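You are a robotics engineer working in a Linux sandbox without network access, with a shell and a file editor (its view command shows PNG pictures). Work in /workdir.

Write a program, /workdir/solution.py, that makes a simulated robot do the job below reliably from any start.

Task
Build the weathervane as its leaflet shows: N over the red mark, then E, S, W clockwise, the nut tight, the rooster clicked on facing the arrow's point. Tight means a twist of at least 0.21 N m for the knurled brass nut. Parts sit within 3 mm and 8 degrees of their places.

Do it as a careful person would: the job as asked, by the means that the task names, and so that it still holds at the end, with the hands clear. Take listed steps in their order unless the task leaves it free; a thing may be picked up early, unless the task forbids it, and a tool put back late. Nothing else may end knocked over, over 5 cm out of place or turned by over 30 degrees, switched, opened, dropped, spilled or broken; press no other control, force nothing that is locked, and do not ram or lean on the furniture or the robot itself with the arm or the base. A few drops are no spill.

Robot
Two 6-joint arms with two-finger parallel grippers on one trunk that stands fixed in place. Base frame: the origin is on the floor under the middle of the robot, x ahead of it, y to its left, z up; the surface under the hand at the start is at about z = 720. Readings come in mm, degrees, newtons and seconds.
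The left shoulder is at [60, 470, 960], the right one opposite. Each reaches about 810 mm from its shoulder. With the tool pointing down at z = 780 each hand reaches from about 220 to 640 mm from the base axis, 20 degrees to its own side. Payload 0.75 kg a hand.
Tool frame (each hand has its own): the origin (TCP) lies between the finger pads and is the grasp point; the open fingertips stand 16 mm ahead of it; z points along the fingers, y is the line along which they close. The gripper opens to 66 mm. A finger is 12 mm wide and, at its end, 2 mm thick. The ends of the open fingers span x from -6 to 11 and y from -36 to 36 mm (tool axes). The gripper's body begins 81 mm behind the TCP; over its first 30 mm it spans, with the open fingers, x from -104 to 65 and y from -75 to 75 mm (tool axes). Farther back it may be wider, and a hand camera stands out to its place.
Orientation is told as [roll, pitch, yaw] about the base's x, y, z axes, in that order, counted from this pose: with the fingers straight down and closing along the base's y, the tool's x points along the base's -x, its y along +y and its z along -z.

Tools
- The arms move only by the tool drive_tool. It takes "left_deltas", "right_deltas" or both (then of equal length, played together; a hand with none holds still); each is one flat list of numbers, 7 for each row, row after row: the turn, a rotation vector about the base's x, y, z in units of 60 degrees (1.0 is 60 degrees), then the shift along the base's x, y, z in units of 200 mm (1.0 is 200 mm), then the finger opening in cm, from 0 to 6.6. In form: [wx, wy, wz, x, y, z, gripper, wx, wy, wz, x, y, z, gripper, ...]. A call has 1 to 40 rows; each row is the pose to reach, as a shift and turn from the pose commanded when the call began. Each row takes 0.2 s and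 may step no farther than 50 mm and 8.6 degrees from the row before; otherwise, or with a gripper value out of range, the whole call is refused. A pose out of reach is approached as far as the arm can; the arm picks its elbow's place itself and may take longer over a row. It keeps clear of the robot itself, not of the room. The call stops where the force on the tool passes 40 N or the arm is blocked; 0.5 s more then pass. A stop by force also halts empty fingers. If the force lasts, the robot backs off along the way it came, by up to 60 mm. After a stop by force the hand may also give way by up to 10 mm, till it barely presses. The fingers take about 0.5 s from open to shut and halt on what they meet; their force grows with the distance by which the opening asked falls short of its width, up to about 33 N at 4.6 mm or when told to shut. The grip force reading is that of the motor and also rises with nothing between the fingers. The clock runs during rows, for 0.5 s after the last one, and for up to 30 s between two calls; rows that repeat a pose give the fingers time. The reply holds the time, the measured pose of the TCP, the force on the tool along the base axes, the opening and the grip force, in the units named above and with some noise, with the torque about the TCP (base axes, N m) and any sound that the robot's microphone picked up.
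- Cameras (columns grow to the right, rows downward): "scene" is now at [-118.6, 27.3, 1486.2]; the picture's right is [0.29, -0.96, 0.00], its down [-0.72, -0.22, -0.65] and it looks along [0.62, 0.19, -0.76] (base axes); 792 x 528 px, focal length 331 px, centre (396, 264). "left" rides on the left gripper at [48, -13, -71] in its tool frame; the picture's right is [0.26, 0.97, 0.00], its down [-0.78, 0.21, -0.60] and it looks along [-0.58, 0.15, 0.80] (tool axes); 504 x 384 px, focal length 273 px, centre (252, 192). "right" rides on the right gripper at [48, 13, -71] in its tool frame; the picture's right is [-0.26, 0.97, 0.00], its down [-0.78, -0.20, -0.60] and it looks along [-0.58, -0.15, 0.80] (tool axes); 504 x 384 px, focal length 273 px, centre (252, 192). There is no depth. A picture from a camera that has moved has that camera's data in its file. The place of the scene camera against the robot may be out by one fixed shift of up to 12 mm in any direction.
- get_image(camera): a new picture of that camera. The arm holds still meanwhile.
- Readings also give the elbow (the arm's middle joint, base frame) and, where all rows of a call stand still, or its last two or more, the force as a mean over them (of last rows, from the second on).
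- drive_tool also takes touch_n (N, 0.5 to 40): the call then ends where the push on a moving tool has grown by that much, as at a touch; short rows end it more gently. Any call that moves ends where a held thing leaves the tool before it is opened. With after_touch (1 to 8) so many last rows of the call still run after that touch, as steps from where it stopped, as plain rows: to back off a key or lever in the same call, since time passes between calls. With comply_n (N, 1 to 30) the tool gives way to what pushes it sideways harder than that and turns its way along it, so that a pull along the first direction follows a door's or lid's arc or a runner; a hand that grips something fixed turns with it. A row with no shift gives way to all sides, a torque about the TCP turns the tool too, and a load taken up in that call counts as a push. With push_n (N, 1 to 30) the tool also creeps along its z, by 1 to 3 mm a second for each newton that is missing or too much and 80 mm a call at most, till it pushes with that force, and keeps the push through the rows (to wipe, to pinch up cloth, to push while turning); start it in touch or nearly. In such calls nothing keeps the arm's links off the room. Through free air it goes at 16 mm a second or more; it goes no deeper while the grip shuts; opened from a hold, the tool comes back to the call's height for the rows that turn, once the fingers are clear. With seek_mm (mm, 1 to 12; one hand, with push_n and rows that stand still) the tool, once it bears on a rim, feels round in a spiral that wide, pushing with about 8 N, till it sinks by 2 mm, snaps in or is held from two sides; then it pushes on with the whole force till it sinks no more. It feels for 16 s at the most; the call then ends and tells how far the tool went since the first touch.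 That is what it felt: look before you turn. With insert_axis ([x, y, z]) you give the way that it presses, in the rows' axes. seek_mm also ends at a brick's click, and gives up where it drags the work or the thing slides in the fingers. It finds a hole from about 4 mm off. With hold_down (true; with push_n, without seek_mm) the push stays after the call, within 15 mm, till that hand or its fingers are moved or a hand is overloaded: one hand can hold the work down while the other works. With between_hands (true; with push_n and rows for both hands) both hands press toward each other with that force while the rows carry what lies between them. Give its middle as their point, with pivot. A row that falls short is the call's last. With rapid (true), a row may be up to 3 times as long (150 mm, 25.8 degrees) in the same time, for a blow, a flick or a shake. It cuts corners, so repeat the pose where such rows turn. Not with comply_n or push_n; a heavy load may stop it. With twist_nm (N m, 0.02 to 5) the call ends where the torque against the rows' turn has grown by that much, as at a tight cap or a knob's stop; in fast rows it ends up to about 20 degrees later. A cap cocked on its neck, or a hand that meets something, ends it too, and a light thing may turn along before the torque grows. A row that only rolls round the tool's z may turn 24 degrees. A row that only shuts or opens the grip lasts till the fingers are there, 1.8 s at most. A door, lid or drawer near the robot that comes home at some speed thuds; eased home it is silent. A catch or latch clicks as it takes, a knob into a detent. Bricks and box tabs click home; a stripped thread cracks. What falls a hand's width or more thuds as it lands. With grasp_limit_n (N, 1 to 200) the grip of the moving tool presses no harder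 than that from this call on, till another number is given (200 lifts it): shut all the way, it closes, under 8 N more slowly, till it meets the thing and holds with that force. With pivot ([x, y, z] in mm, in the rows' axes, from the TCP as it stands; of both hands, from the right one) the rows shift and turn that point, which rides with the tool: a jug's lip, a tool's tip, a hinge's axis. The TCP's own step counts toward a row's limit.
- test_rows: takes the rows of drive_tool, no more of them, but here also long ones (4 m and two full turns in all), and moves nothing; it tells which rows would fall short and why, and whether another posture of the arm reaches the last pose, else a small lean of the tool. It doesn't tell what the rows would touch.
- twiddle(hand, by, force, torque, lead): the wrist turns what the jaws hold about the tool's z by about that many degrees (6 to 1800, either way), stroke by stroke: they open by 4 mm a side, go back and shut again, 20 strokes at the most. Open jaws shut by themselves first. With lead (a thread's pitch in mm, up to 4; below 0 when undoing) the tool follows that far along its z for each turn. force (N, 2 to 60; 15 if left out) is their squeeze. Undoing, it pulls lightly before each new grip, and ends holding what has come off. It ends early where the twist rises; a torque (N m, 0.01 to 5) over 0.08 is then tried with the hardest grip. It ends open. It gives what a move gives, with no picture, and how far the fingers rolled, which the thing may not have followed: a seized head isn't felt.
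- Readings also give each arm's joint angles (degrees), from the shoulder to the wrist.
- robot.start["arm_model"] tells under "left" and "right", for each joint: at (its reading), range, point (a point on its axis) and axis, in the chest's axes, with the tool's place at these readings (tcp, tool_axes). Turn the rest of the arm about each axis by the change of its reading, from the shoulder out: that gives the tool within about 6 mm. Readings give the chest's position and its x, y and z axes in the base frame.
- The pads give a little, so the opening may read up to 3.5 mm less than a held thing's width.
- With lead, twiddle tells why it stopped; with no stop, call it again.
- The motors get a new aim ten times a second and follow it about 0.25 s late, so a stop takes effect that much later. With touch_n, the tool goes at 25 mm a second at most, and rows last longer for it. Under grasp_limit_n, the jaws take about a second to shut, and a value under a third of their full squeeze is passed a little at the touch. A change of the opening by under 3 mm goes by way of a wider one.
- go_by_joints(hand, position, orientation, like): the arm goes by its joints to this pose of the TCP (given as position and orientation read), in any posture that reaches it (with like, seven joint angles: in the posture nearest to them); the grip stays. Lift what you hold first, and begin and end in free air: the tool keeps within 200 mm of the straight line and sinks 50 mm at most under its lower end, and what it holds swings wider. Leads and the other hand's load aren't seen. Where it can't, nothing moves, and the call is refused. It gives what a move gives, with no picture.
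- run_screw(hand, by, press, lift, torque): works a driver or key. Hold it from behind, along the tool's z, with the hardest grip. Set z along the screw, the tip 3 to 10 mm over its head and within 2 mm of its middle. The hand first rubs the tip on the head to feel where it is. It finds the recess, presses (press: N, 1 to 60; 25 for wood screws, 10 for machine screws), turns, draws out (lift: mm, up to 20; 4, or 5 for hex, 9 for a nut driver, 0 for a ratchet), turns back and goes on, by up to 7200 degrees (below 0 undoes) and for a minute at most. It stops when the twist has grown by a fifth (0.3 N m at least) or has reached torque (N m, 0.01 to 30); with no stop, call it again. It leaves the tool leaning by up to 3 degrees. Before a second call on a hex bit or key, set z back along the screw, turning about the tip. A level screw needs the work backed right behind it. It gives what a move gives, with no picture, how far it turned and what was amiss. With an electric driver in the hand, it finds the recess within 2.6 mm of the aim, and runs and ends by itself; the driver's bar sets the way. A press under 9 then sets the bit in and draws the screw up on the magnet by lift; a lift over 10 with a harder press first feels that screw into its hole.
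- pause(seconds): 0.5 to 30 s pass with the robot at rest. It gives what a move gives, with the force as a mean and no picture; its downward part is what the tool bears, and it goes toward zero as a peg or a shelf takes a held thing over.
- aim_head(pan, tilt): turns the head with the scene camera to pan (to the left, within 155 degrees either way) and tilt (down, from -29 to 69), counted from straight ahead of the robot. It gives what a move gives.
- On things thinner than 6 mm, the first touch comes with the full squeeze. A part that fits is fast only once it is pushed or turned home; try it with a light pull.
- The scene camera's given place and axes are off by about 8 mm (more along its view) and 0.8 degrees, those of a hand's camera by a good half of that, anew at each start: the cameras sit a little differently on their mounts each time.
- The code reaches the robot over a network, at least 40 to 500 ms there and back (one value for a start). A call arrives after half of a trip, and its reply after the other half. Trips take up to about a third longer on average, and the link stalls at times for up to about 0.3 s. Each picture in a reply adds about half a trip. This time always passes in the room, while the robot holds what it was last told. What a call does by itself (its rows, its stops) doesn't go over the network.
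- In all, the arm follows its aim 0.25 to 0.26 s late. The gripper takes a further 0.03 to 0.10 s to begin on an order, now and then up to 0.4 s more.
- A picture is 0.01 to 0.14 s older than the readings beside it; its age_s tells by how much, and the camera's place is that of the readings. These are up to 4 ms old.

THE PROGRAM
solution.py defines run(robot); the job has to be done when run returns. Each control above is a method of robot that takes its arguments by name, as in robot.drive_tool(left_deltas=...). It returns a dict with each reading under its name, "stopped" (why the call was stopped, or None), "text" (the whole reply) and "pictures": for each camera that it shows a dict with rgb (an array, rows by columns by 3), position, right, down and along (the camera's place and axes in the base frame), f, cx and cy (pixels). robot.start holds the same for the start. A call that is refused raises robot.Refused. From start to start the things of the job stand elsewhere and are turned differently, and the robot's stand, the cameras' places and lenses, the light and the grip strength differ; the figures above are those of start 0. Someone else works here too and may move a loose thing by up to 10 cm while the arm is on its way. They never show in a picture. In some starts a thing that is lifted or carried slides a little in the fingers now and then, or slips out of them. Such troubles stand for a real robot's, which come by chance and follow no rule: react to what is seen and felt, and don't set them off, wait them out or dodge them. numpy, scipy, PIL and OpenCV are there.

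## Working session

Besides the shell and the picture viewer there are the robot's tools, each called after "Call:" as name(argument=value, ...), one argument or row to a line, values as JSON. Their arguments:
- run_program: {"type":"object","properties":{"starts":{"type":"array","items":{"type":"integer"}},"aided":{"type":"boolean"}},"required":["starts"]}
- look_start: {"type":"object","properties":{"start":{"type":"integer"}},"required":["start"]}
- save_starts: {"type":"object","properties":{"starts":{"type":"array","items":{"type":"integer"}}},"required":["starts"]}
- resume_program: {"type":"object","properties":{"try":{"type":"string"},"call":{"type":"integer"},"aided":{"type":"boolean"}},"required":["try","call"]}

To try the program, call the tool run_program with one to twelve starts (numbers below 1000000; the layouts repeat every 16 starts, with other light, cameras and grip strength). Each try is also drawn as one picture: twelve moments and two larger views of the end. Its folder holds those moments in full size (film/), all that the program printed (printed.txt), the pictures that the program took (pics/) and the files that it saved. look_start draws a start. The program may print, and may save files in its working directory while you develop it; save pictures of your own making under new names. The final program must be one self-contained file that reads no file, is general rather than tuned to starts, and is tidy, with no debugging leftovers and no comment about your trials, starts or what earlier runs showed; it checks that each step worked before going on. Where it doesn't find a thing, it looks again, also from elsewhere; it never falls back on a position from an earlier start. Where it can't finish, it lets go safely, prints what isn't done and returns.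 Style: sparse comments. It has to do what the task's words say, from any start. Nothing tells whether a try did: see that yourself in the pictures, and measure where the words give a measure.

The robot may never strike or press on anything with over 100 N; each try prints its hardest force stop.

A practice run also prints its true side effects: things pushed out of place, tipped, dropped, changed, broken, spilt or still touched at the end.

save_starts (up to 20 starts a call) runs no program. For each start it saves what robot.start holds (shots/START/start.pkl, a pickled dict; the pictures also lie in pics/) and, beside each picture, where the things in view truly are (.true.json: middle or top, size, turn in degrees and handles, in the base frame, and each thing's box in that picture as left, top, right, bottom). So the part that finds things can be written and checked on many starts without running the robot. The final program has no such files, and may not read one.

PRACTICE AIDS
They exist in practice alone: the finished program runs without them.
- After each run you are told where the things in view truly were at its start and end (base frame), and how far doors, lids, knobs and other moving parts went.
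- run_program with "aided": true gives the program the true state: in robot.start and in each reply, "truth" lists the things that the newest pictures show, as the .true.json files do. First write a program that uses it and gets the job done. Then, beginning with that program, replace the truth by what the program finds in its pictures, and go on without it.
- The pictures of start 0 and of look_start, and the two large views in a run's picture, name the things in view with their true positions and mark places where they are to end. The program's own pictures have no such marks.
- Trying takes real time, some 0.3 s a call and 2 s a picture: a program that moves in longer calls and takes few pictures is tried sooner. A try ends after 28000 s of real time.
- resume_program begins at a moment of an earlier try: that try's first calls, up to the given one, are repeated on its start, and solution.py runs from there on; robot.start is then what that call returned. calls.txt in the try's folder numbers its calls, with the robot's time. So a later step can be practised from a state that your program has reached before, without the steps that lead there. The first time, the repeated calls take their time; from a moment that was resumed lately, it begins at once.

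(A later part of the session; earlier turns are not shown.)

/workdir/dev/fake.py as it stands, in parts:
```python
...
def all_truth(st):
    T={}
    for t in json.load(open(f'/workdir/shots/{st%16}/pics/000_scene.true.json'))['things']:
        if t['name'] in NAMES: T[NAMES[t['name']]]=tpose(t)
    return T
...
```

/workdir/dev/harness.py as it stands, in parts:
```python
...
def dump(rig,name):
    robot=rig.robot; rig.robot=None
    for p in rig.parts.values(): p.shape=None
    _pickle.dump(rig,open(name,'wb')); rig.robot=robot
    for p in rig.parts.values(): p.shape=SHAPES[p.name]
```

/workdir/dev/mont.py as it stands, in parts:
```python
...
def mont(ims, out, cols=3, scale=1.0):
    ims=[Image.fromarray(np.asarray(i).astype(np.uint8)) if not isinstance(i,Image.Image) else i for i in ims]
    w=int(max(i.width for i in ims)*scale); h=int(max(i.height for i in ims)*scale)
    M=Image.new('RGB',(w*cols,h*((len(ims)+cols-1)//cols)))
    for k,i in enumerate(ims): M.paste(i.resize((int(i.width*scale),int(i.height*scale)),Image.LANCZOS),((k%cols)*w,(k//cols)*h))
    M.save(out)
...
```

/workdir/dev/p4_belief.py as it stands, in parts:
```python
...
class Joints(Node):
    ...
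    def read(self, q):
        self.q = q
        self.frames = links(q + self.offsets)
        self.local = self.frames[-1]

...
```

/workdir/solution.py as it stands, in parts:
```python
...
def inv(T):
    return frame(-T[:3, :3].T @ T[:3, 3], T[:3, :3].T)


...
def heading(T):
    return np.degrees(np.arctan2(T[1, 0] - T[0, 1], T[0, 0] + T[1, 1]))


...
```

```bash
cd /workdir/dev; cat p7_plan.py harness.py e3.py mk.sh
```

```text
# ---------------------------------------------------------------- choosing a grip

PAD = np.array([2.5, 0.0, 9.0])
QUARTERS, ROUND = (0, 90, 180, 270), tuple(range(0, 360, 15))
HOLDS = {
    # where the pads go (x, z), the width there, the part's turn against the hand
    "base": ((0, 45), 7.8, QUARTERS),
    "cupola": ((-12, 34), 56, QUARTERS),
    "roof": ((0, 30), 22, QUARTERS),
    "large ball": ((0, 16), 36, ROUND),
    "cross": ((0, 16.5), 24, QUARTERS),
    "small ball": ((0, 12), 27, ROUND),
    "nut": ((0, 10), 27.5, ROUND),
    "arrow": ((0, 13), 18, (0, 20, -20, 40, -40, 180, 160, 200, 140, 220)),
    "rooster": ((0, 48), 6.5, (0, 180)),
    **{name: ((0, 37), 5, (0, 180)) for name in LETTERS},
}


class Plan:
    """One way to take a part and bring it to a goal; grip is the tool's pose in the part's frame."""

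    def __init__(self, arm, grip, width, tilt, goal):
        self.arm, self.grip, self.width, self.tilt, self.goal = arm, grip, width, tilt, goal
        self.opening = min(OPEN, width + 16)
        self.release = min(OPEN, width + 12)


def backed(tool, distance):
    return tool @ shift(0, 0, -distance)


def raised(pose, height):
    return shift(0, 0, height) @ pose


class Planner:
    """Searches arms, grips and goals for the least awkward way that is in reach and clear."""

    def __init__(self, rig, part, rise):
        self.rig, self.part, self.rise, self.memo = rig, part, rise, {}
        self.solve = {arm: arm.solver() for arm in rig.arms}
        self.rooms = {arm: Room(rig, arm, [part], others=False) for arm in rig.arms}

    def remember(self, function, arm, tool, *more):
        key = function, arm, (tool[:3].round(2) + 0.0).tobytes()
        if key not in self.memo:
            self.memo[key] = function(arm, tool, *more)
        return self.memo[key]

    def awkward(self, arm, *tools):
        postures = [self.solve[arm](tool) for tool in tools]
        return np.inf if any(q is None for q in postures) else max(map(strain, postures))

    def rough_take(self, arm, tool):
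        return self.awkward(arm, tool, backed(tool, 45), raised(tool, 30))

    def rough_give(self, arm, tool):
        return self.awkward(arm, tool, backed(tool, 40), raised(tool, self.rise / 2), raised(tool, self.rise))

    def tight(self, arm, tools, opening, part_pose=None):
        """A cost for how closely the hand passes things along a line of tool poses."""
        path = arm.line(tools, 10)
        if path is None:
            return np.inf
        gap, room = 14, self.rooms[arm]
        for q in [self.solve[arm](tools[0])] + path:
            frames = arm.frames(q)
            points = arm.skin(frames, opening)
            count = 2 * len(FINGER_SKIN[1])
            gap = min(gap, room.gap(points[count:], gap + 2) - 2, 3 * room.gap(points[:count], 5))
            if part_pose is not None:
                points = apply(inv(part_pose), points)
                gap = min(gap, self.part.shape.gap(points[count:], gap), 8 * self.part.shape.gap(points[:count], 2))
            if gap < 3:
                return np.inf
        return ((14 - gap) / 6) ** 2 + 0.3 * max(map(strain, path))

    def fine_take(self, arm, tool, plan):
        if not self.fits(plan):
            return np.inf
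        return self.tight(arm, [backed(tool, 45), tool], plan.opening, self.part.pose()) + self.tight(arm, [tool, raised(tool, 30)], plan.width)

    def fine_give(self, arm, tool, plan):
        return self.tight(arm, [raised(tool, self.rise), tool], plan.width) + self.tight(arm, [tool, backed(tool, 40)], plan.release, plan.goal)

    def fits(self, plan):
        fingers = np.concatenate([FINGER_SKIN[s] + (0, s * (plan.width / 2 + 0.8), 0) for s in (-1, 1)])
        return self.part.shape.gap(apply(plan.grip, fingers), 1) > 0

    def best(self, goals, arms=None, tilts=range(-70, 71, 5)):
        """goals: pairs of a pose for the part and a cost."""
        (x, z), width, turns = HOLDS[self.part.name]
        pose, options = self.part.pose(), []
        for arm in arms or self.rig.arms:
            for tilt in tilts:
                for turn in turns:
                    grip = rz(turn) @ shift(x * np.sign(tilt), 0, z) @ pointing(0, tilt) @ shift(*-PAD)
                    cost = self.remember(self.rough_take, arm, pose @ grip) + (tilt / 40) ** 2 + 0.3 * (tilt < 0)
                    for goal, extra in goals if cost < np.inf else ():
                        options.append((cost + extra + self.remember(self.rough_give, arm, goal @ grip), (arm, grip, width, tilt, goal)))
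        best = np.inf, None
        for cost, choice in sorted(options, key=lambda option: option[0]):
            if cost >= best[0]:
                break
            plan = Plan(*choice)
            cost += self.remember(self.fine_take, plan.arm, pose @ plan.grip, plan)
            if cost < best[0]:
                cost += self.remember(self.fine_give, plan.arm, plan.goal @ plan.grip, plan)
            if cost < best[0]:
                best = plan.cost, _ = cost, plan
        return best[1]


# ---- development only
import pickle as _pickle, time as _time, traceback as _tb
np.set_printoptions(precision=1, suppress=True, linewidth=200)
NAMES={'weathervane base':'base','louvred cupola':'cupola','copper roof':'roof','large copper ball':'large ball','compass cross':'cross','small copper ball':'small ball','north letter':'N','east letter':'E','south letter':'S','west letter':'W','vane arrow':'arrow','knurled brass nut':'nut','painted rooster':'rooster','grey parts board':'board'}
def tpose(t):
    k=NAMES[t['name']]; z=t['foot_top_z'][0] if t['tilt']<2 else t['centre'][2]-t['size'][2]/2
    return shift(*t['centre'][:2],z)@rz(t['yaw'])@shift(6.5*(k=='rooster'),0,0)
class Rec:
    def __init__(s, robot):
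        s.robot=robot; s.start=robot.start; s.Refused=robot.Refused; s.log=[('start',{},robot.start)]; s.truth={}; s.n=0; s.np=0; s.t0=_time.time(); s.t=0; s.see(robot.start)
    def see(s,r):
        s.t=r.get('t',s.t)
        for t in r.get('truth') or []:
            if t['name'] in NAMES: s.truth[NAMES[t['name']]]=t
    def __getattr__(s,name):
        f=getattr(s.robot,name)
        def g(**kw):
            r=f(**kw); s.n+=1; s.see(r); s.last=r
            c=dict(r)
            if r.get('pictures'):
                s.np+=1; c['pictures']={k:{**p,'rgb':cv2.imencode('.png',p['rgb'])[1]} for k,p in r['pictures'].items()}
            s.log.append((name,kw,c))
            if r.get('stopped') or 'sound' in r.get('text','') or 'heard' in r.get('text',''): print('   !!',s.n,name,r.get('stopped'),[l for l in r['text'].split('\n') if not l.startswith(('left','right','chest','head','t:'))])
            return r
        return g
    def save(s): _pickle.dump(s.log,open('log.pkl','wb'))
    def say(s,*a): print('[%d p%d %.0fs %.0fr]'%(s.n,s.np,s.t,_time.time()-s.t0),*a,flush=True)
def tr(rec,k):
    t=rec.truth[k]; return '%s true %s yaw %s tilt %s z %s'%(k,t['centre'],t['yaw'],t['tilt'],t['foot_top_z'])
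def ps(T): return '(%.1f %.1f %.1f y%.1f l%.1f)'%(*T[:3,3],heading(T),lean(T))
def sc(fits): return ' '.join('%s:%.2f'%(p.name[:5],f.score) for p,f in fits.items() if f)
def dump(rig,name):
    robot=rig.robot; rig.robot=None
    for p in rig.parts.values(): p.shape=None
    _pickle.dump(rig,open(name,'wb')); rig.robot=robot
    for p in rig.parts.values(): p.shape=SHAPES[p.name]
def boot(rec):
    rig=Rig(rec)
    for a in rig.arms: a.anchor()
    for a in rig.arms: a.swing([a.home])
    rec.get_image(camera='scene')
    for k,t in rec.truth.items(): rig.parts[k].set(None,tpose(t),spread(5,.3,.2,1.5) if t['tilt']<2 else spread(5,3,8,5))
    P=rig.parts; base=P['base']; board=P['board']
    for a in rig.arms:
        for k,(tgt,az,el,d) in enumerate((('base',0,55,300),('base',40,35,230),('base',-50,65,230),('cupola' if a.sign>0 else 'W',20,50,200),('cross' if a.sign>0 else 'rooster',-70,60,200))):
            t=apply(P[tgt].pose(),(0,0,30)); b=np.degrees(np.arctan2(*(t-a.origin[:3,3])[1::-1]))+az*a.sign
            want=apply(rz(b)@ry(el),(1,0,0))
            q=rig.viewpoint(a,t,(d,),lambda s:12*(1-s@want),but=[P[tgt]])
            rig.travel(a,q); v=rig.snap(a)
            f={p:rig.fit(a.camera,v,p) for p in [base,board]+[p for p in rig.known() if p not in (base,board)]}
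            ff=rig.fit_fingers(a,v) if k>0 else None
            rec.say(a.side,'miss',a.q-q,sc(f),ff and round(ff.score,2))
        print(a.joints.offsets,untwist(inv(a.mount)@a.camera.local)*[1,1,1,57,57,57],untwist(inv(a.origin)@a.stand.pose())*[1,1,1,57,57,57])
        rig.park(a)
    B=inv(base.pose()); Bt=inv(tpose(rec.truth['base']))
    print(' '.join('%s %s'%(p.name[:5],(B@p.pose()-Bt@tpose(rec.truth[p.name]))[:3,3]) for p in rig.known()))
    return rig
def take(rec,rig,part,plan,lift=30):
    a=plan.arm; tool=lambda:part.pose()@plan.grip
    rig.travel(a,a.solver()(backed(tool(),45)))
    rec.say('over',part.name,sc(rig.look(a,part)),ps(part.pose()))
    if plan.opening<a.asked-3: a.grip(plan.opening)
    a.slide(backed(tool(),12)); e0=untwist(inv(a.tool.pose())@backed(tool(),12))[:3]; n=rec.n; ok=a.settle(backed(tool(),12),PAD,0.7,2)
    a.slide(tool(),step=4); e1=untwist(inv(a.tool.pose())@tool())[:3]; ok2=a.settle(tool(),PAD,0.7,0.8); 
    rec.say('at',e0,ok,e1,ok2,untwist(inv(a.tool.pose())@tool())[:3],rec.n-n,sc(rig.look(a,part)))
    a.grip(0); rec.say('shut',a.opening,a.reply[a.side+'_grip_force'],a.reply[a.side+'_force'])
    part.attach(a.tool); part.loosen(spread(1,.7,2,3)); a.held=part
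    a.slide(raised(a.tool.pose(),lift),step=5)
    rec.say('lifted',a.opening,a.reply[a.side+'_force'],a.q-a.wanted,sc(rig.look(a,part)),'in hand',untwist(plan.grip@part.local)*[1,1,1,57,57,57],tr(rec,part.name),ps(part.pose()))
def run(robot):
    rec=Rec(robot)
    try:
        rig=boot(rec); dump(rig,'rig.pkl'); P=rig.parts; base=P['base']
        goal=shift(-70,15,0)@base.pose()@rz(40)
        plan=Planner(rig,base,10).best([(goal,0)]); a=plan.arm; print(a.side,plan.tilt,plan.cost)
        take(rec,rig,base,plan,12)
        print(rec.pause(seconds=1)['text'])
        a.slide(raised(goal,10)@inv(base.local),step=6); rec.say('moved',a.q-a.wanted,sc(rig.look(a,base)),tr(rec,'base'),ps(base.pose()))
        a.slide(raised(goal,-1)@inv(base.local),step=3); a.grip(30); base.attach(None); a.held=None; base.loosen(spread(3,3,3,3))
        a.slide(backed(a.tool.pose(),50)); rec.say('left',sc(rig.look(a,base)),tr(rec,'base'),ps(base.pose()))
        a.grip(66); rig.park(a)
    finally: rec.save()
#!/bin/bash
cd /workdir/dev; cat p[0-9]_*.py "$@" > ../solution.py; python3 -m py_compile ../solution.py && rm -rf ../__pycache__
```

View /workdir/start0/pics/000_scene.png

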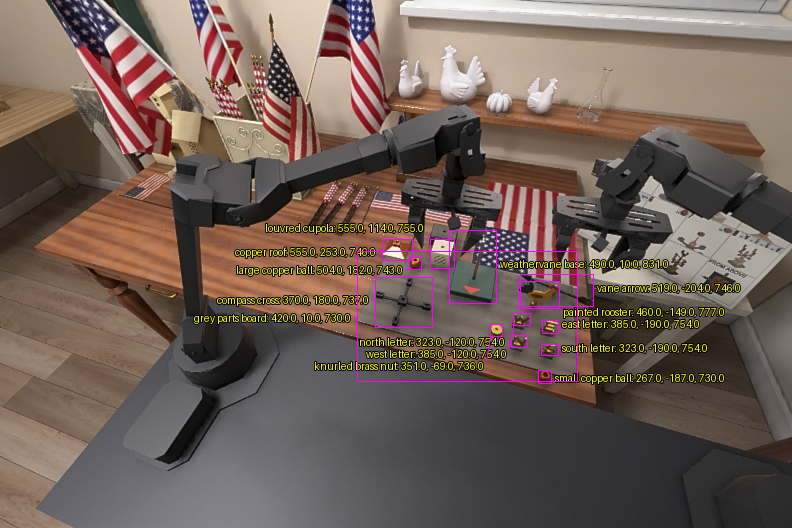

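```bash
cd /workdir; cat runs/011_start0/printed.txt; ls runs/011_start0 runs/004_start0/pics; cat dev/dl.py dev/fake.py dev/t1.py dev/mont.py; python3 -c "
import json
for t in json.load(open('shots/0/pics/000_scene.true.json')) if 1 else []: print(t)
" | cut -c1-400
```

```text
[7 p2 11s 17r] left miss [ 0.  -0.2  0.2 -0.2 -0.   0.2] base:0.80 board:0.80 cupol:0.43 roof:0.77 large:0.90 cross:0.71 arrow:0.73 roost:0.73 None
[9 p3 15s 23r] left miss [-0.2 -0.5  0.7 -0.  -0.3 -0.4] base:0.71 board:0.83 cupol:0.82 roof:0.79 large:0.81 cross:0.90 arrow:0.77 roost:0.80 0.63
[11 p4 19s 30r] left miss [ 0.1 -0.5  0.4  0.1 -0.3  0.1] base:0.74 board:0.68 cupol:0.53 large:0.87 E:0.67 W:0.59 arrow:0.74 roost:0.74 0.65
[13 p5 22s 35r] left miss [ 0.  -0.2  0.6  0.  -0.6  0. ] base:0.76 board:0.83 cupol:0.52 roof:0.78 large:0.89 0.65
[15 p6 26s 42r] left miss [ 0.2 -0.1 -0.1 -0.1 -0.1  0.4] board:0.88 cupol:0.77 roof:0.86 large:0.90 nut:0.85 cross:0.70 0.61
[ 1.2 -0.3 -0.1 -3.7  3.5 -1.4] [ 5.4  1.9 -2.1 -0.1 -0.3 -0.1] [11.   2.   1.  -0.1  0.5  0. ]
[18 p7 35s 54r] right miss [ 0.   0.2 -0.1 -0.   0.1  0. ] base:0.76 board:0.71 cupol:0.78 roof:0.63 large:0.66 nut:0.73 cross:0.58 W:0.61 arrow:0.74 roost:0.73 None
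[20 p8 38s 59r] right miss [ 0.1 -0.7  0.8  0.1 -0.4  0.2] base:0.75 board:0.77 cupol:0.75 roof:0.68 large:0.74 arrow:0.65 roost:0.76 0.65
[22 p9 43s 67r] right miss [-0.1 -0.5  0.6  0.2 -0.6 -0.3] base:0.74 board:0.82 cupol:0.80 roof:0.63 large:0.61 nut:0.70 cross:0.61 W:0.68 arrow:0.90 roost:0.64 0.6
[24 p10 48s 74r] right miss [ 0.  -0.2  0.2  0.  -0.1 -0.1] base:0.79 board:0.66 cupol:0.69 roof:0.71 large:0.80 nut:0.72 N:0.69 E:0.69 S:0.58 W:0.69 arrow:0.70 roost:0.73 0.59
[26 p11 54s 83r] right miss [-0.2 -0.1 -0.  -0.3  0.2  0.3] base:0.73 board:0.82 nut:0.72 cross:0.73 N:0.65 E:0.61 W:0.55 arrow:0.72 roost:0.65 0.59
[ 0.1  0.1 -0.2  0.1 -0.5  0.6] [ 3.   0.9 -8.2  0.4  0.   0.5] [ 0.3 -0.2  1.  -0.   0.2  0. ]
board [ 0.7  0.9 -2.5] base [0. 0. 0.] cupol [-0.6  2.6 -1.7] roof [-0.5  0.6 -2.5] large [-0.2  0.2 -1.9] small [-0.6 -0.5 -1.6] nut [ 0.3  0.1 -1.6] cross [-0.2  0.1 -3. ] N [ 0.5 -0.2 -1.7] E [ 0.9  0.3 -1.3] S [ 0.8 -0.2 -1.3] W [ 0.6 -0.  -1.6] arrow [ 0.9  0.7 -0.4] roost [ 0.4  0.4 -1. ]
Traceback (most recent call last):
  File "solution.py", line 1173, in run
    rig=boot(rec); dump(rig,'rig.pkl'); P=rig.parts; base=P['base']
                   ~~~~^^^^^^^^^^^^^^^
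  File "solution.py", line 1135, in dump
    _pickle.dump(rig,open(name,'wb')); rig.robot=robot
    ~~~~~~~~~~~~^^^^^^^^^^^^^^^^^^^^^
_pickle.PicklingError: Can't pickle <class '<run_path>.Rig'>: import of module '<run_path>' failed
runs/004_start0/pics:
000_left.json
000_left.png
000_right.json
000_right.png
000_scene.json
000_scene.png
004_right.json
004_right.png
006_right.json
006_right.png
008_right.json
008_right.png
011_right.json
011_right.png
013_right.json
013_right.png
015_right.json
015_right.png
018_right.json
018_right.png
020_right.json
020_right.png
025_right.json
025_right.png
027_right.json
027_right.png
030_right.json
030_right.png
032_right.json
032_right.png
034_right.json
034_right.png
037_right.json
037_right.png
039_right.json
039_right.png
043_left.json
043_left.png
045_left.json
045_left.png
048_left.json
048_left.png
050_left.json
050_left.png
052_left.json
052_left.png
055_left.json
055_left.png
057_left.json
057_left.png
059_left.json
059_left.png

runs/011_start0:
calls.txt
film
film.png
log.pkl
pics
printed.txt
rig.pkl
solution.py
import glob,os,pickle,sys
_D=os.path.dirname(os.path.abspath(__file__))
for _f in sorted(glob.glob(_D+'/p[0-9]*_*.py')): exec(compile(open(_f).read(),_f,'exec'))
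from mont import mont
np.set_printoptions(precision=2,suppress=True,linewidth=170)
def draw(view,items,scale=3,crop=None,flip=True,gamma=1.0):
    im=cv2.resize((255*(view.rgb/255.)**gamma).astype(np.uint8),None,fx=scale,fy=scale,interpolation=cv2.INTER_CUBIC)
    for it in items:
        shape,pose=it[:2]; cov=it[2] if len(it)>2 else (); col=it[3] if len(it)>3 else (0,255,0)
        t=Trace(view,shape,pose,cov,5000)
        if not len(t.points): continue
        for p in (view.project(apply(pose,t.points))+.5)*scale-.5: cv2.circle(im,(int(p[0]*16),int(p[1]*16)),10,col,-1,cv2.LINE_AA,4)
    if flip: im=im[::-1,::-1]
    if crop: im=im[crop[1]*scale:crop[3]*scale,crop[0]*scale:crop[2]*scale]
    return np.ascontiguousarray(im)
def rectify(view,pose,o,ex,ey,xr,yr,s=6,gamma=0.8,gridstep=10):
    xs=np.arange(xr[0],xr[1],1/s); ys=np.arange(yr[1],yr[0],-1/s)
    P=np.array(o,float)+xs[None,:,None]*np.array(ex,float)+ys[:,None,None]*np.array(ey,float)
    px=view.project(apply(pose,P)).astype(np.float32)
    im=cv2.remap((255*(view.rgb/255.)**gamma).astype(np.uint8),px[...,0],px[...,1],cv2.INTER_CUBIC); ov=im.copy()
    for x in range(int(np.ceil(xr[0]/gridstep))*gridstep,int(xr[1]),gridstep):
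        c=int(round((x-xr[0])*s)); cv2.line(ov,(c,0),(c,9999),(0,255,255)); cv2.putText(im,str(x),(c+2,12),0,.42,(255,255,255)); cv2.putText(ov,str(x),(c+2,12),0,.42,(255,255,255))
    for y in range(int(np.ceil(yr[0]/gridstep))*gridstep,int(yr[1]),gridstep):
        c=int(round((yr[1]-y)*s)); cv2.line(ov,(0,c),(9999,c),(0,255,255)); cv2.putText(im,str(y),(2,c-2),0,.42,(255,255,255)); cv2.putText(ov,str(y),(2,c-2),0,.42,(255,255,255))
    return cv2.addWeighted(im,.65,ov,.35,0)
NAMES={'weathervane base':'base','louvred cupola':'cupola','copper roof':'roof','large copper ball':'large ball','compass cross':'cross','small copper ball':'small ball','north letter':'N','east letter':'E','south letter':'S','west letter':'W','vane arrow':'arrow','knurled brass nut':'nut','painted rooster':'rooster','grey parts board':'board'}
def truth_poses(things):
    return {NAMES[t['name']]:shift(*t['centre'][:2],t['foot_top_z'][0])@rz(t['yaw']) for t in things if t['name'] in NAMES and t['tilt']<2}
def start_truth(s):
    import json
    return truth_poses(json.load(open(f'/workdir/shots/{s%16}/pics/000_scene.true.json'))['things'])
def tpose(t):
    k=NAMES[t['name']]; z=t['foot_top_z'][0] if t['tilt']<2 else t['centre'][2]-t['size'][2]/2
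    return shift(*t['centre'][:2],z)@rz(t['yaw'])@shift(6.5*(k=='rooster'),0,0)
from dl import *
import json,time
class Still:
    def __init__(s,st): s.start=pickle.load(open(f'/workdir/shots/{st}/start.pkl','rb'))
def all_truth(st):
    T={}
    for t in json.load(open(f'/workdir/shots/{st%16}/pics/000_scene.true.json'))['things']:
        if t['name'] in NAMES: T[NAMES[t['name']]]=tpose(t)
    return T
def offline(st):
    rig=Rig(Still(st))
    for k,T in all_truth(st).items(): rig.parts[k].set(None,T,spread(1,.3,.2,1))
    for a in rig.arms: a.joints.read(a.home)
    return rig
from fake import *
for st in eval(sys.argv[1]):
    rig=offline(st); base=rig.parts['base'].pose(); out=[]; t0=time.time()
    for name,z,turns in (('cupola',18,QUARTERS),('roof',70,QUARTERS),('large ball',104,ROUND),('cross',132,QUARTERS),('small ball',148,ROUND),('nut',182,ROUND),('N',136,[-90]),('E',136,[180]),('S',136,[90]),('W',136,[0,180]),('arrow',184,[0]),('rooster',206.5,[0])):
        part=rig.parts[name]
        if not part.known: out.append(name+' unknown'); continue
        if name=='nut': z=168
        if name in LETTERS:
            at={'N':(0,-1),'E':(-1,0),'S':(0,1),'W':(1,0)}[name]; yaw={'N':[90],'S':[90],'E':[0],'W':[0,180]}[name]
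            goals=[(base@shift(at[0]*66.1,at[1]*66.1,z)@rz(a),0) for a in yaw]; rise=25
        else: goals=[(base@shift(0,0,z)@rz(a),0) for a in turns]; rise=max(25,215-z)
        p=Planner(rig,part,rise).best(goals)
        if p is None: out.append('%s NONE'%name); part.set(None,goals[0][0],spread(1,1,1,1)); continue
        out.append('%s %s%d(%.1f)'%(name[:5],p.arm.side[0].upper(),p.tilt,p.cost)); part.set(None,p.goal,spread(1,1,1,1))
    print(st,'%.0fs'%(time.time()-t0),' '.join(out),flush=True)
import sys, pickle, numpy as np
from PIL import Image
def mont(ims, out, cols=3, scale=1.0):
    ims=[Image.fromarray(np.asarray(i).astype(np.uint8)) if not isinstance(i,Image.Image) else i for i in ims]
    w=int(max(i.width for i in ims)*scale); h=int(max(i.height for i in ims)*scale)
    M=Image.new('RGB',(w*cols,h*((len(ims)+cols-1)//cols)))
    for k,i in enumerate(ims): M.paste(i.resize((int(i.width*scale),int(i.height*scale)),Image.LANCZOS),((k%cols)*w,(k//cols)*h))
    M.save(out)
if __name__=='__main__':
    L=pickle.load(open(sys.argv[1]+'/log.pkl','rb'))
    idx=eval(sys.argv[2]); cols=int(sys.argv[3]); sc=float(sys.argv[4])
    ims=[L[i][2]['pictures'][L[i][1]]['rgb'] for i in idx]
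    ims=[im[::-1,::-1] if im.shape[0]==384 else im for im in ims]
    if len(sys.argv)>5:
        a,b,c,d=eval(sys.argv[5]); ims=[im[b:d,a:c] for im in ims]
    mont(ims,'/workdir/pics/a.png',cols,sc)
time_s
things
```

```bash
cd /workdir/dev; python3 - <<'E'
s=open('harness.py').read()
s=s[:s.index('def dump(')]
open('harness.py','w').write(s)
s=open('e3.py').read().replace(" dump(rig,'rig.pkl');","")
open('e3.py','w').write(s)
E
./mk.sh harness.py e3.py; cd ..; python3 - <<'E'
import sys; sys.path.insert(0,'dev')
from mont import mont
from PIL import Image
import glob
fs=sorted(glob.glob('runs/004_start0/pics/0[0-3]*_right.png'))[1:]
print(fs)
mont([Image.open(f).rotate(180) for f in fs],'pics/a.png',4,0.6)
E
```

```text
['runs/004_start0/pics/004_right.png', 'runs/004_start0/pics/006_right.png', 'runs/004_start0/pics/008_right.png', 'runs/004_start0/pics/011_right.png', 'runs/004_start0/pics/013_right.png', 'runs/004_start0/pics/015_right.png', 'runs/004_start0/pics/018_right.png', 'runs/004_start0/pics/020_right.png', 'runs/004_start0/pics/025_right.png', 'runs/004_start0/pics/027_right.png', 'runs/004_start0/pics/030_right.png', 'runs/004_start0/pics/032_right.png', 'runs/004_start0/pics/034_right.png', 'runs/004_start0/pics/037_right.png', 'runs/004_start0/pics/039_right.png']
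```

Call:
run_program(
  starts=[0],
  aided=true,
)

```text
start 0: the program ran to its end; ended at 110 s after 51 calls; force stops 0; side effects: none; picture: runs/012_start0/film.png
truly, at the start (base frame, mm): weathervane base middle [490.0, 10.0, 831.0], turned -90.0 degrees; louvred cupola middle [555.0, 114.0, 755.0], turned 0.0 degrees; copper roof middle [555.0, 253.0, 746.0], turned -91.0 degrees; large copper ball middle [504.0, 182.0, 743.0], turned -177.0 degrees; compass cross middle [370.0, 180.0, 737.0], turned -90.0 degrees; small copper ball middle [267.0, -187.0, 730.0], turned -33.0 degrees; north letter middle [323.0, -120.0, 754.0], turned -90.0 degrees; east letter middle [385.0, -190.0, 754.0], turned -90.0 degrees; south letter middle [323.0, -190.0, 754.0], turned -90.0 degrees; west letter middle [385.0, -120.0, 754.0], turned -90.0 degrees; vane arrow middle [519.0, -204.0, 746.0], turned 76.0 degrees; knurled brass nut middle [351.0, -69.0, 736.0], turned -78.0 degrees; painted rooster middle [460.0, -149.0, 777.0], turned -90.0 degrees; grey parts board middle [420.0, 10.0, 730.0], turned -90.0 degrees
truly, at the end (base frame, mm): weathervane base middle [427.0, 19.0, 831.0], turned -52.0 degrees; louvred cupola middle [555.0, 114.0, 755.0], turned 0.0 degrees; copper roof middle [555.0, 253.0, 746.0], turned -91.0 degrees; large copper ball middle [504.0, 182.0, 743.0], turned -177.0 degrees; compass cross middle [370.0, 180.0, 737.0], turned -90.0 degrees; small copper ball middle [267.0, -187.0, 730.0], turned -33.0 degrees; north letter middle [323.0, -120.0, 754.0], turned -90.0 degrees; east letter middle [385.0, -190.0, 754.0], turned -90.0 degrees; south letter middle [323.0, -190.0, 754.0], turned -90.0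 degrees; west letter middle [385.0, -120.0, 754.0], turned -90.0 degrees; vane arrow middle [519.0, -204.0, 746.0], turned 76.0 degrees; knurled brass nut middle [351.0, -69.0, 736.0], turned -78.0 degrees; painted rooster middle [460.0, -149.0, 777.0], turned -90.0 degrees; long-staffed vintage flag cloth middle [624.0, 555.0, 1067.0]
.76 board:0.78 cupol:0.76 roof:0.69 large:0.75 arrow:0.64 roost:0.76 0.65
[22 p9 44s 64r] right miss [-0.1 -0.9  0.8  0.1 -0.9 -0. ] base:0.73 board:0.82 cupol:0.82 roof:0.65 large:0.73 nut:0.73 cross:0.61 W:0.63 arrow:0.90 roost:0.65 0.61
[24 p10 49s 71r] right miss [-0.  -0.4  0.3  0.2 -0.  -0. ] base:0.78 board:0.67 cupol:0.73 roof:0.69 large:0.80 nut:0.71 N:0.69 E:0.68 S:0.61 W:0.69 arrow:0.70 roost:0.74 0.59
[26 p11 56s 79r] right miss [-0.2 -0.  -0.  -0.1 -0.1  0.1] base:0.73 board:0.81 nut:0.71 cross:0.75 N:0.65 E:0.49 W:0.54 arrow:0.72 roost:0.65 0.59
[ 0.2 -0.   0.   0.1 -0.6  0.6] [ 3.1  0.9 -8.1  0.5  0.   0.5] [ 0.8 -0.3  1.2 -0.   0.2  0. ]
board [ 0.6  0.5 -2.6] base [0. 0. 0.] cupol [-0.1  0.6 -1.4] roof [-0.5  0.6 -2.5] large [-0.3  0.3 -1.8] small [-0.5 -0.5 -1.6] nut [ 0.3  0.1 -1.5] cross [-0.3 -0.1 -2.8] N [ 0.6 -0.3 -1.8] E [ 0.9  0.3 -1.4] S [ 1.  -0.5 -1.3] W [ 0.6 -0.  -1.6] arrow [ 0.8  0.7 -0.5] roost [ 0.4  0.3 -1. ]
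right 55 5.443778700786312
[29 p12 71s 99r] over base base:0.68 (489.7 10.5 730.5 y-89.7 l0.3)
[38 p13 80s 114r] at [ 1.1  0.9 -0.2] True [-0.1 -0.8  1.1] True [ 0.8 -0.6  0.2] 6 base:0.65
[39 p13 82s 117r] shut 7.9 32.3 [-10.8, -19.1, 7.3]
[41 p14 84s 124r] lifted 7.9 [16.2, 28.1, -18.2] [-0.   1.   0.1  0.  -0.5  0.4] base:0.68 in hand [ 0.  -0.9 -0.7  0.6  0.3  0.1] base true [489.0, 9.0, 831.0] yaw -90.0 tilt 0 z [729.0, 934.0] (488.1 9.0 730.6 y-89.4 l0.4)
t: 85.6
left_position: [325.3, 373.6, 1154.9]
left_orientation: [-7.7, -19.7, 1.5]
left_force: [2.2, -0.9, 0.6]
left_mean force: [2.04, -0.65, 0.26]
left_moment: [0.02, -0.02, 0.01]
left_opening: 66.0
left_grip_force: 0.1
left_joint angles: [19.9, -25.8, 0.0, 99.3, 0.1, 85.5, 20.0]
left_elbow: [-12.4, 497.1, 1255.3]
right_position: [485.4, 6.6, 784.3]
right_orientation: [-1.5, -54.4, 1.7]
right_force: [14.8, 24.8, -18.1]
right_mean force: [15.38, 25.69, -18.29]
right_moment: [0.02, -0.33, -0.06]
right_opening: 7.9
right_grip_force: 32.9
right_joint angles: [61.1, 60.0, 0.0, 61.7, -67.9, 50.3, 103.2]
right_elbow: [202.7, -212.8, 1057.3]
chest position: [0.3, 0.1, 960.0]
chest axes: [[1.0, 0.0, -0.0002], [0.0, 1.0, -0.0001], [0.0002, 0.0001, 1.0]]
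head pan, tilt: [17.1, 49.2]
[44 p15 89s 142r] moved [-0.9  0.9 -0.1  1.4 -0.1 -0.4] base:0.58 base true [427.0, 17.0, 831.0] yaw -53.0 tilt 0 z [729.0, 934.0] (425.8 16.6 730.8 y-51.7 l0.8)
[48 p16 95s 157r] left base:0.68 base true [427.0, 19.0, 831.0] yaw -52.0 tilt 0 z [729.0, 934.0] (426.8 19.0 730.4 y-51.6 l0.4)
```

View /workdir/pics/a.png

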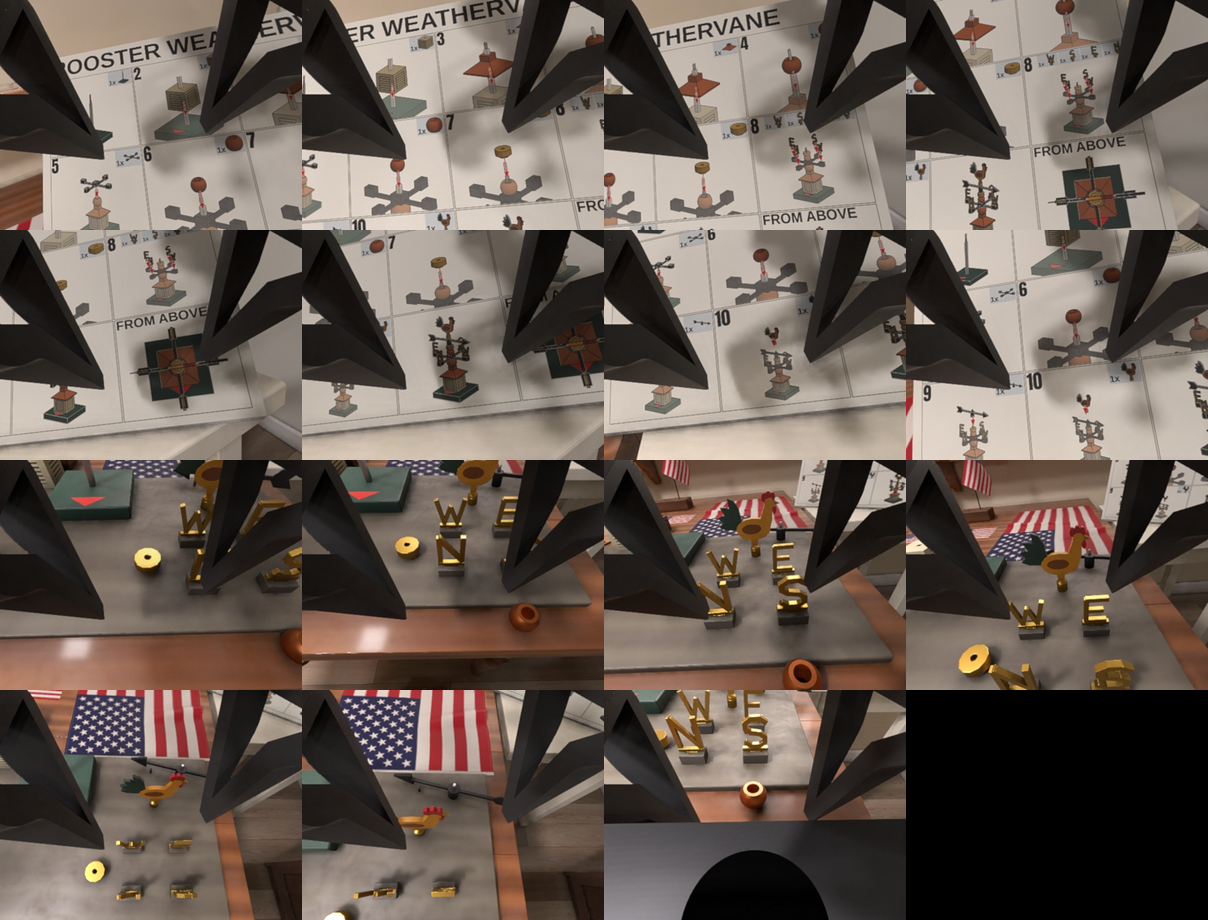

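```bash
cd /workdir; python3 - <<'E'
import sys; sys.path.insert(0,'dev')
from mont import mont
from PIL import Image
g=lambda n:Image.open('runs/004_start0/pics/%03d_right.png'%n).rotate(180)
mont([g(8).crop((320,130,490,330)),g(11).crop((230,110,370,260)),g(11).crop((70,240,200,384)),g(15).crop((180,120,320,300)),g(13).crop((270,140,440,310)),g(18).crop((220,150,350,300))],'pics/a.png',3,2.6)
E
grep -n "" runs/012_start0/calls.txt | cut -c1-200 | sed -n 25,52p
```

```text
25:25 55.5 s drive_tool
26:26 55.6 s get_image
27:27 60.9 s drive_tool
28:28 70.7 s drive_tool
29:29 70.8 s get_image
30:30 72.2 s drive_tool
31:31 74.0 s drive_tool
32:32 75.0 s drive_tool
33:33 76.0 s drive_tool
34:34 77.1 s drive_tool
35:35 78.1 s drive_tool
36:36 79.5 s drive_tool
37:37 80.5 s drive_tool
38:38 80.6 s get_image
39:39 82.0 s drive_tool
40:40 83.5 s drive_tool
41:41 83.5 s get_image
42:42 85.6 s pause
43:43 88.8 s drive_tool
44:44 88.9 s get_image
45:45 90.8 s drive_tool
46:46 92.8 s drive_tool
47:47 95.0 s drive_tool
48:48 95.1 s get_image
49:49 96.8 s drive_tool
50:50 106.1 s drive_tool
51:51 109.5 s drive_tool
```

View /workdir/pics/a.png

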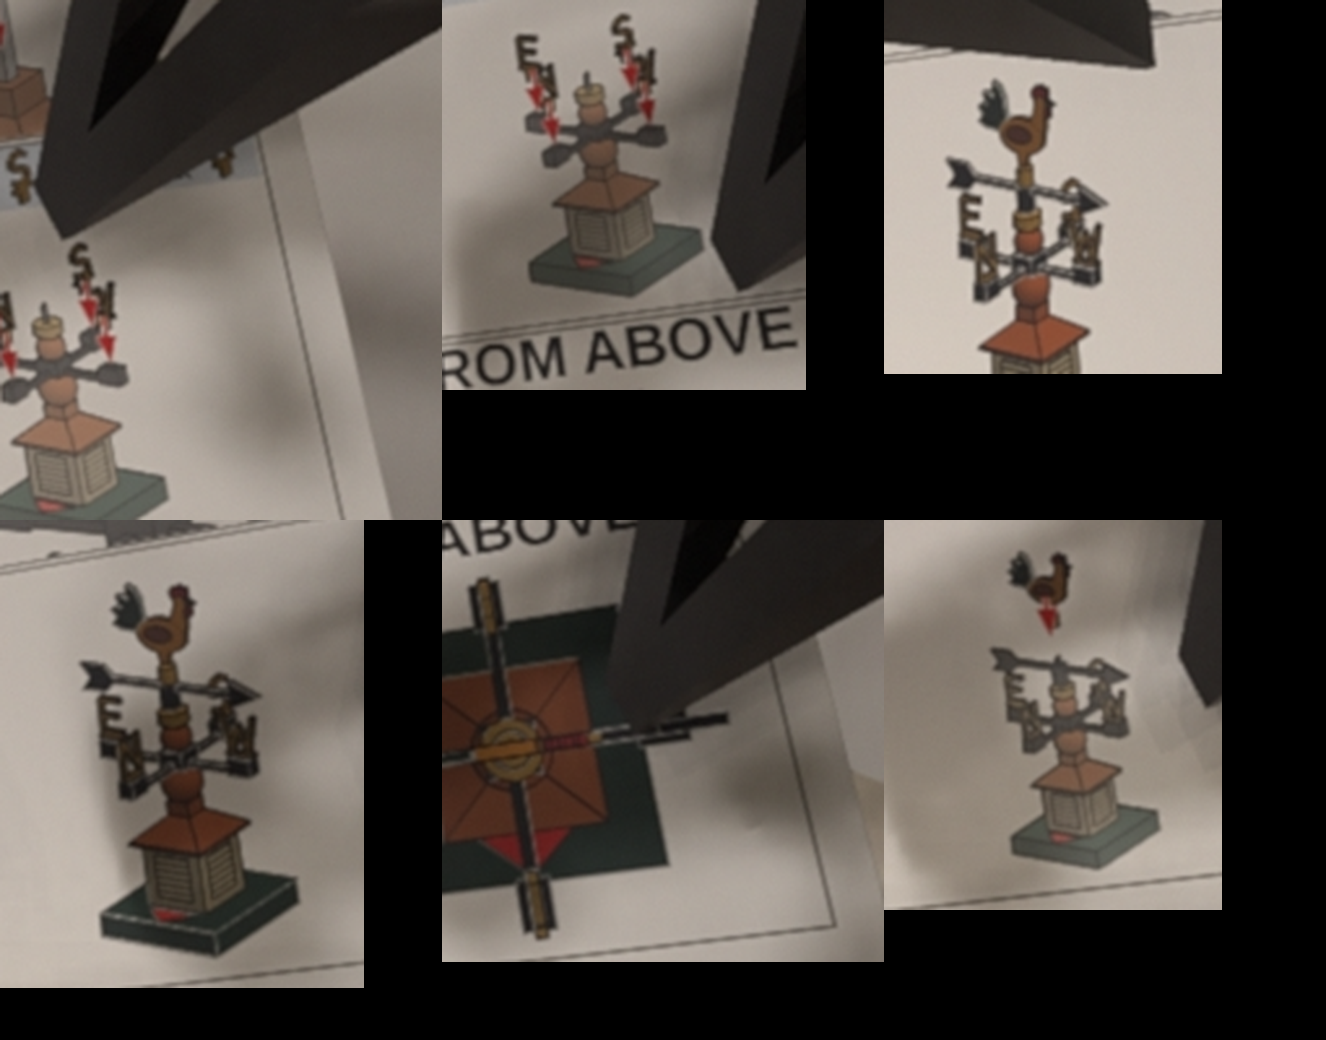

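View /workdir/runs/012_start0/film.png

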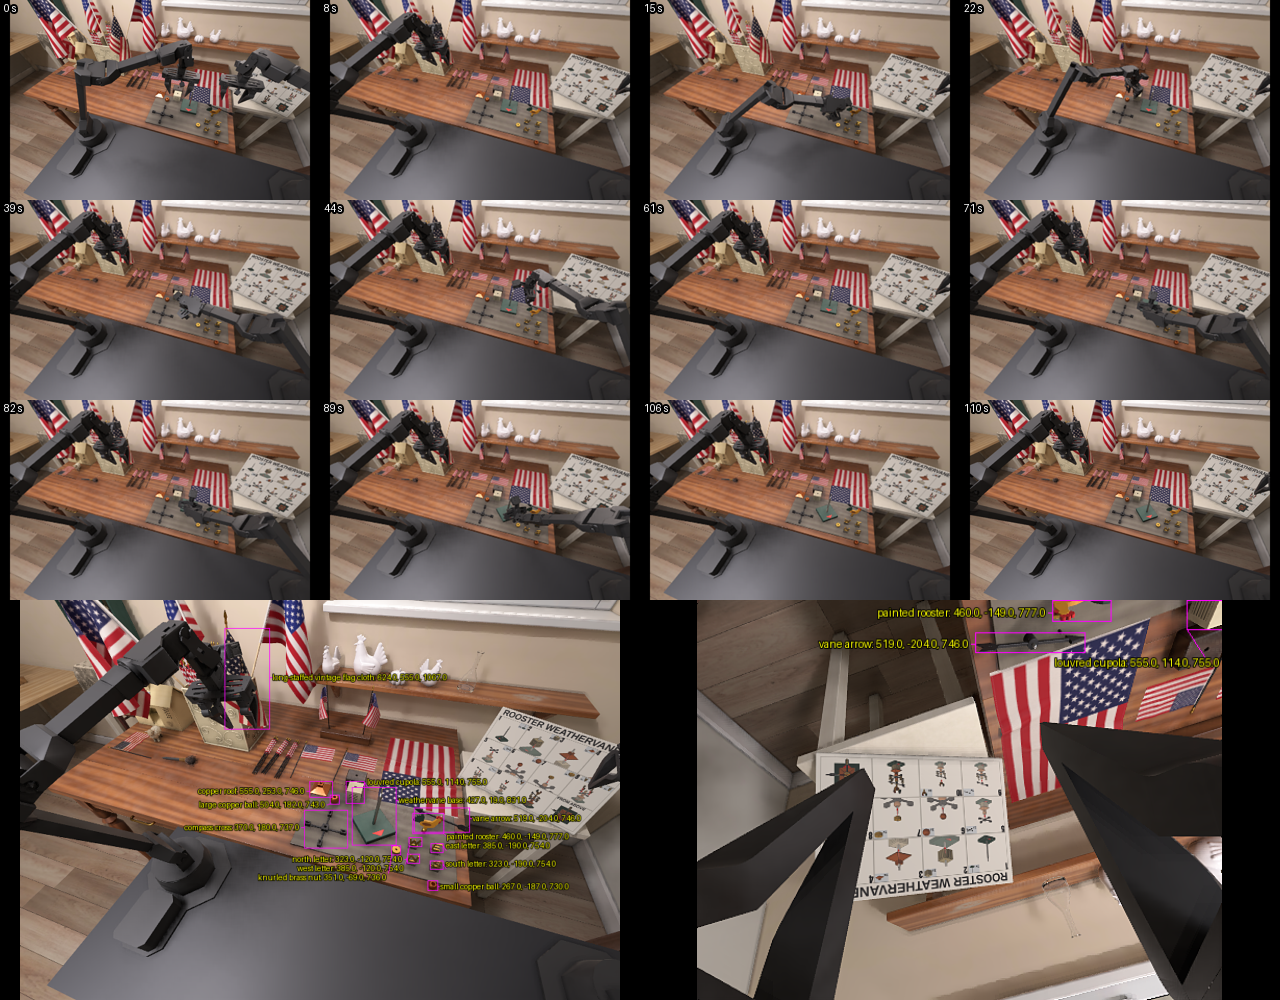

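```bash
cd /workdir; for d in runs/005_start* runs/012_start0; do echo $d; ls -l --time-style=full-iso $d/solution.py $d/log.pkl $d/film.png $d/pics/000_scene.png | awk '{print $7,$9}'; done; nproc; free -m
python3 - <<'E'
import sys; sys.path.insert(0,'/workdir/dev')
from fake import *
for st in range(16):
    T=all_truth(st); b=T['board']
    print(st,'board %.0f %.0f %.0f'%(*b[:2,3],heading(b)),'base@ %.0f %.0f %.0f'%(*(inv(b)@T['base'])[:2,3],heading(inv(b)@T['base'])),' '.join('%s %.0f/%.0f'%(k[:3],*[np.hypot(v[0,3]-60,v[1,3]-470*s) for s in (1,-1)]) for k,v in T.items() if k not in('board',)))
E
```

```text
runs/005_start0
00:00:00.000000000 runs/005_start0/film.png
19:32:28.573484852 runs/005_start0/log.pkl
00:00:00.000000000 runs/005_start0/pics/000_scene.png
19:28:57.330001036 runs/005_start0/solution.py
runs/005_start7
00:00:00.000000000 runs/005_start7/film.png
19:32:29.787101638 runs/005_start7/log.pkl
00:00:00.000000000 runs/005_start7/pics/000_scene.png
19:28:56.219820112 runs/005_start7/solution.py
runs/005_start8
00:00:00.000000000 runs/005_start8/film.png
19:32:39.907101987 runs/005_start8/log.pkl
00:00:00.000000000 runs/005_start8/pics/000_scene.png
19:28:55.709079244 runs/005_start8/solution.py
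runs/012_start0
00:00:00.000000000 runs/012_start0/film.png
21:01:29.555475379 runs/012_start0/log.pkl
00:00:00.000000000 runs/012_start0/pics/000_scene.png
20:58:32.899826553 runs/012_start0/solution.py
2
               total        used        free      shared  buff/cache   available
Mem:            3987         276        3726          13         202        3710
Swap:              0           0           0
0 board 420 10 -90 base@ 0 70 0 bas 630/644 cup 610/766 roo 540/876 lar 529/789 cro 424/720 sma 689/351 N 646/438 E 736/429 S 710/384 W 674/478 arr 815/531 nut 613/495 roo 742/509
1 board 418 11 -90 base@ 0 70 0 bas 628/644 cup 601/758 roo 502/829 lar 530/510 cro 422/719 sma 624/504 N 645/437 E 735/427 S 710/383 W 673/476 arr 773/563 nut 800/414 roo 741/507
2 board 401 116 -45 base@ 1 70 0 bas 496/746 cup 291/965 roo 282/838 lar 754/567 cro 327/696 sma 502/930 N 631/560 E 693/621 S 700/559 W 623/622 arr 659/761 nut 562/545 roo 658/696
3 board 422 57 -88 base@ -2 68 0 bas 593/683 cup 546/568 roo 477/866 lar 494/636 cro 392/759 sma 689/647 N 608/477 E 698/467 S 672/423 W 635/516 arr 790/376 nut 764/497 roo 705/545
4 board 420 110 -90 base@ 4 58 75 bas 554/712 cup 430/636 roo 502/915 lar 523/597 cro 364/812 sma 524/497 N 556/521 E 647/500 S 619/462 W 588/555 arr 655/535 nut 476/550 roo 660/576
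5 board 416 16 -89 base@ 1 70 0 bas 623/646 cup 556/753 roo 570/900 lar 493/830 cro 417/723 sma 578/490 N 641/441 E 730/431 S 705/386 W 668/480 arr 768/567 nut 798/419 roo 736/511
6 board 418 130 -88 base@ -1 70 0 bas 545/739 cup 493/848 roo 534/988 lar 469/557 cro 348/825 sma 430/724 N 543/537 E 634/518 S 606/479 W 574/572 arr 683/646 nut 585/454 roo 646/595
7 board 420 10 -90 base@ 0 70 0 bas 630/644 cup 513/821 roo 591/894 lar 599/749 cro 424/720 sma 747/303 N 646/438 E 736/429 S 710/384 W 674/478 arr 800/555 nut 849/434 roo 742/509
8 board 411 10 -89 base@ -1 70 0 bas 622/640 cup 553/744 roo 547/863 lar 612/793 cro 416/714 sma 713/574 N 645/433 E 735/425 S 711/380 W 672/473 arr 643/410 nut 534/578 roo 739/506
9 board 470 160 -90 base@ 0 70 0 bas 571/792 cup 557/918 roo 503/984 lar 630/459 cro 386/877 sma 419/649 N 540/590 E 633/571 S 598/532 W 578/625 arr 697/697 nut 420/739 roo 655/647
10 board 431 92 -45 base@ -10 35 87 bas 521/710 cup 419/792 roo 342/891 lar 694/500 cro 364/682 sma 636/765 N 668/563 E 731/628 S 737/567 W 662/625 arr 713/594 nut 579/540 roo 696/701
11 board 412 -5 -90 base@ 0 70 0 bas 635/628 cup 567/733 roo 506/813 lar 587/910 cro 429/703 sma 600/822 N 657/421 E 746/413 S 722/368 W 683/461 arr 782/549 nut 616/538 roo 751/493
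12 board 396 127 -45 base@ -1 70 0 bas 484/753 cup 370/810 roo 304/884 lar 481/887 cro 315/705 sma 553/589 N 618/566 E 681/625 S 688/563 W 611/628 arr 647/766 nut 770/561 roo 647/700
13 board 431 92 -45 base@ 1 70 0 bas 534/742 cup 419/792 roo 337/861 lar 673/523 cro 364/682 sma 567/569 N 668/563 E 731/628 S 737/567 W 662/625 arr 697/766 nut 619/660 roo 696/701
14 board 431 92 -45 base@ 9 -2 -86 bas 539/670 cup 419/792 roo 348/939 lar 727/524 cro 364/682 sma 813/643 N 668/563 E 731/628 S 737/567 W 662/625 arr 697/766 nut 617/544 roo 696/701
15 board 396 127 -45 base@ -1 70 0 bas 484/753 cup 356/837 roo 272/848 lar 626/525 cro 315/705 sma 765/608 N 618/566 E 681/625 S 688/563 W 611/628 arr 648/765 nut 423/649 roo 647/700
```

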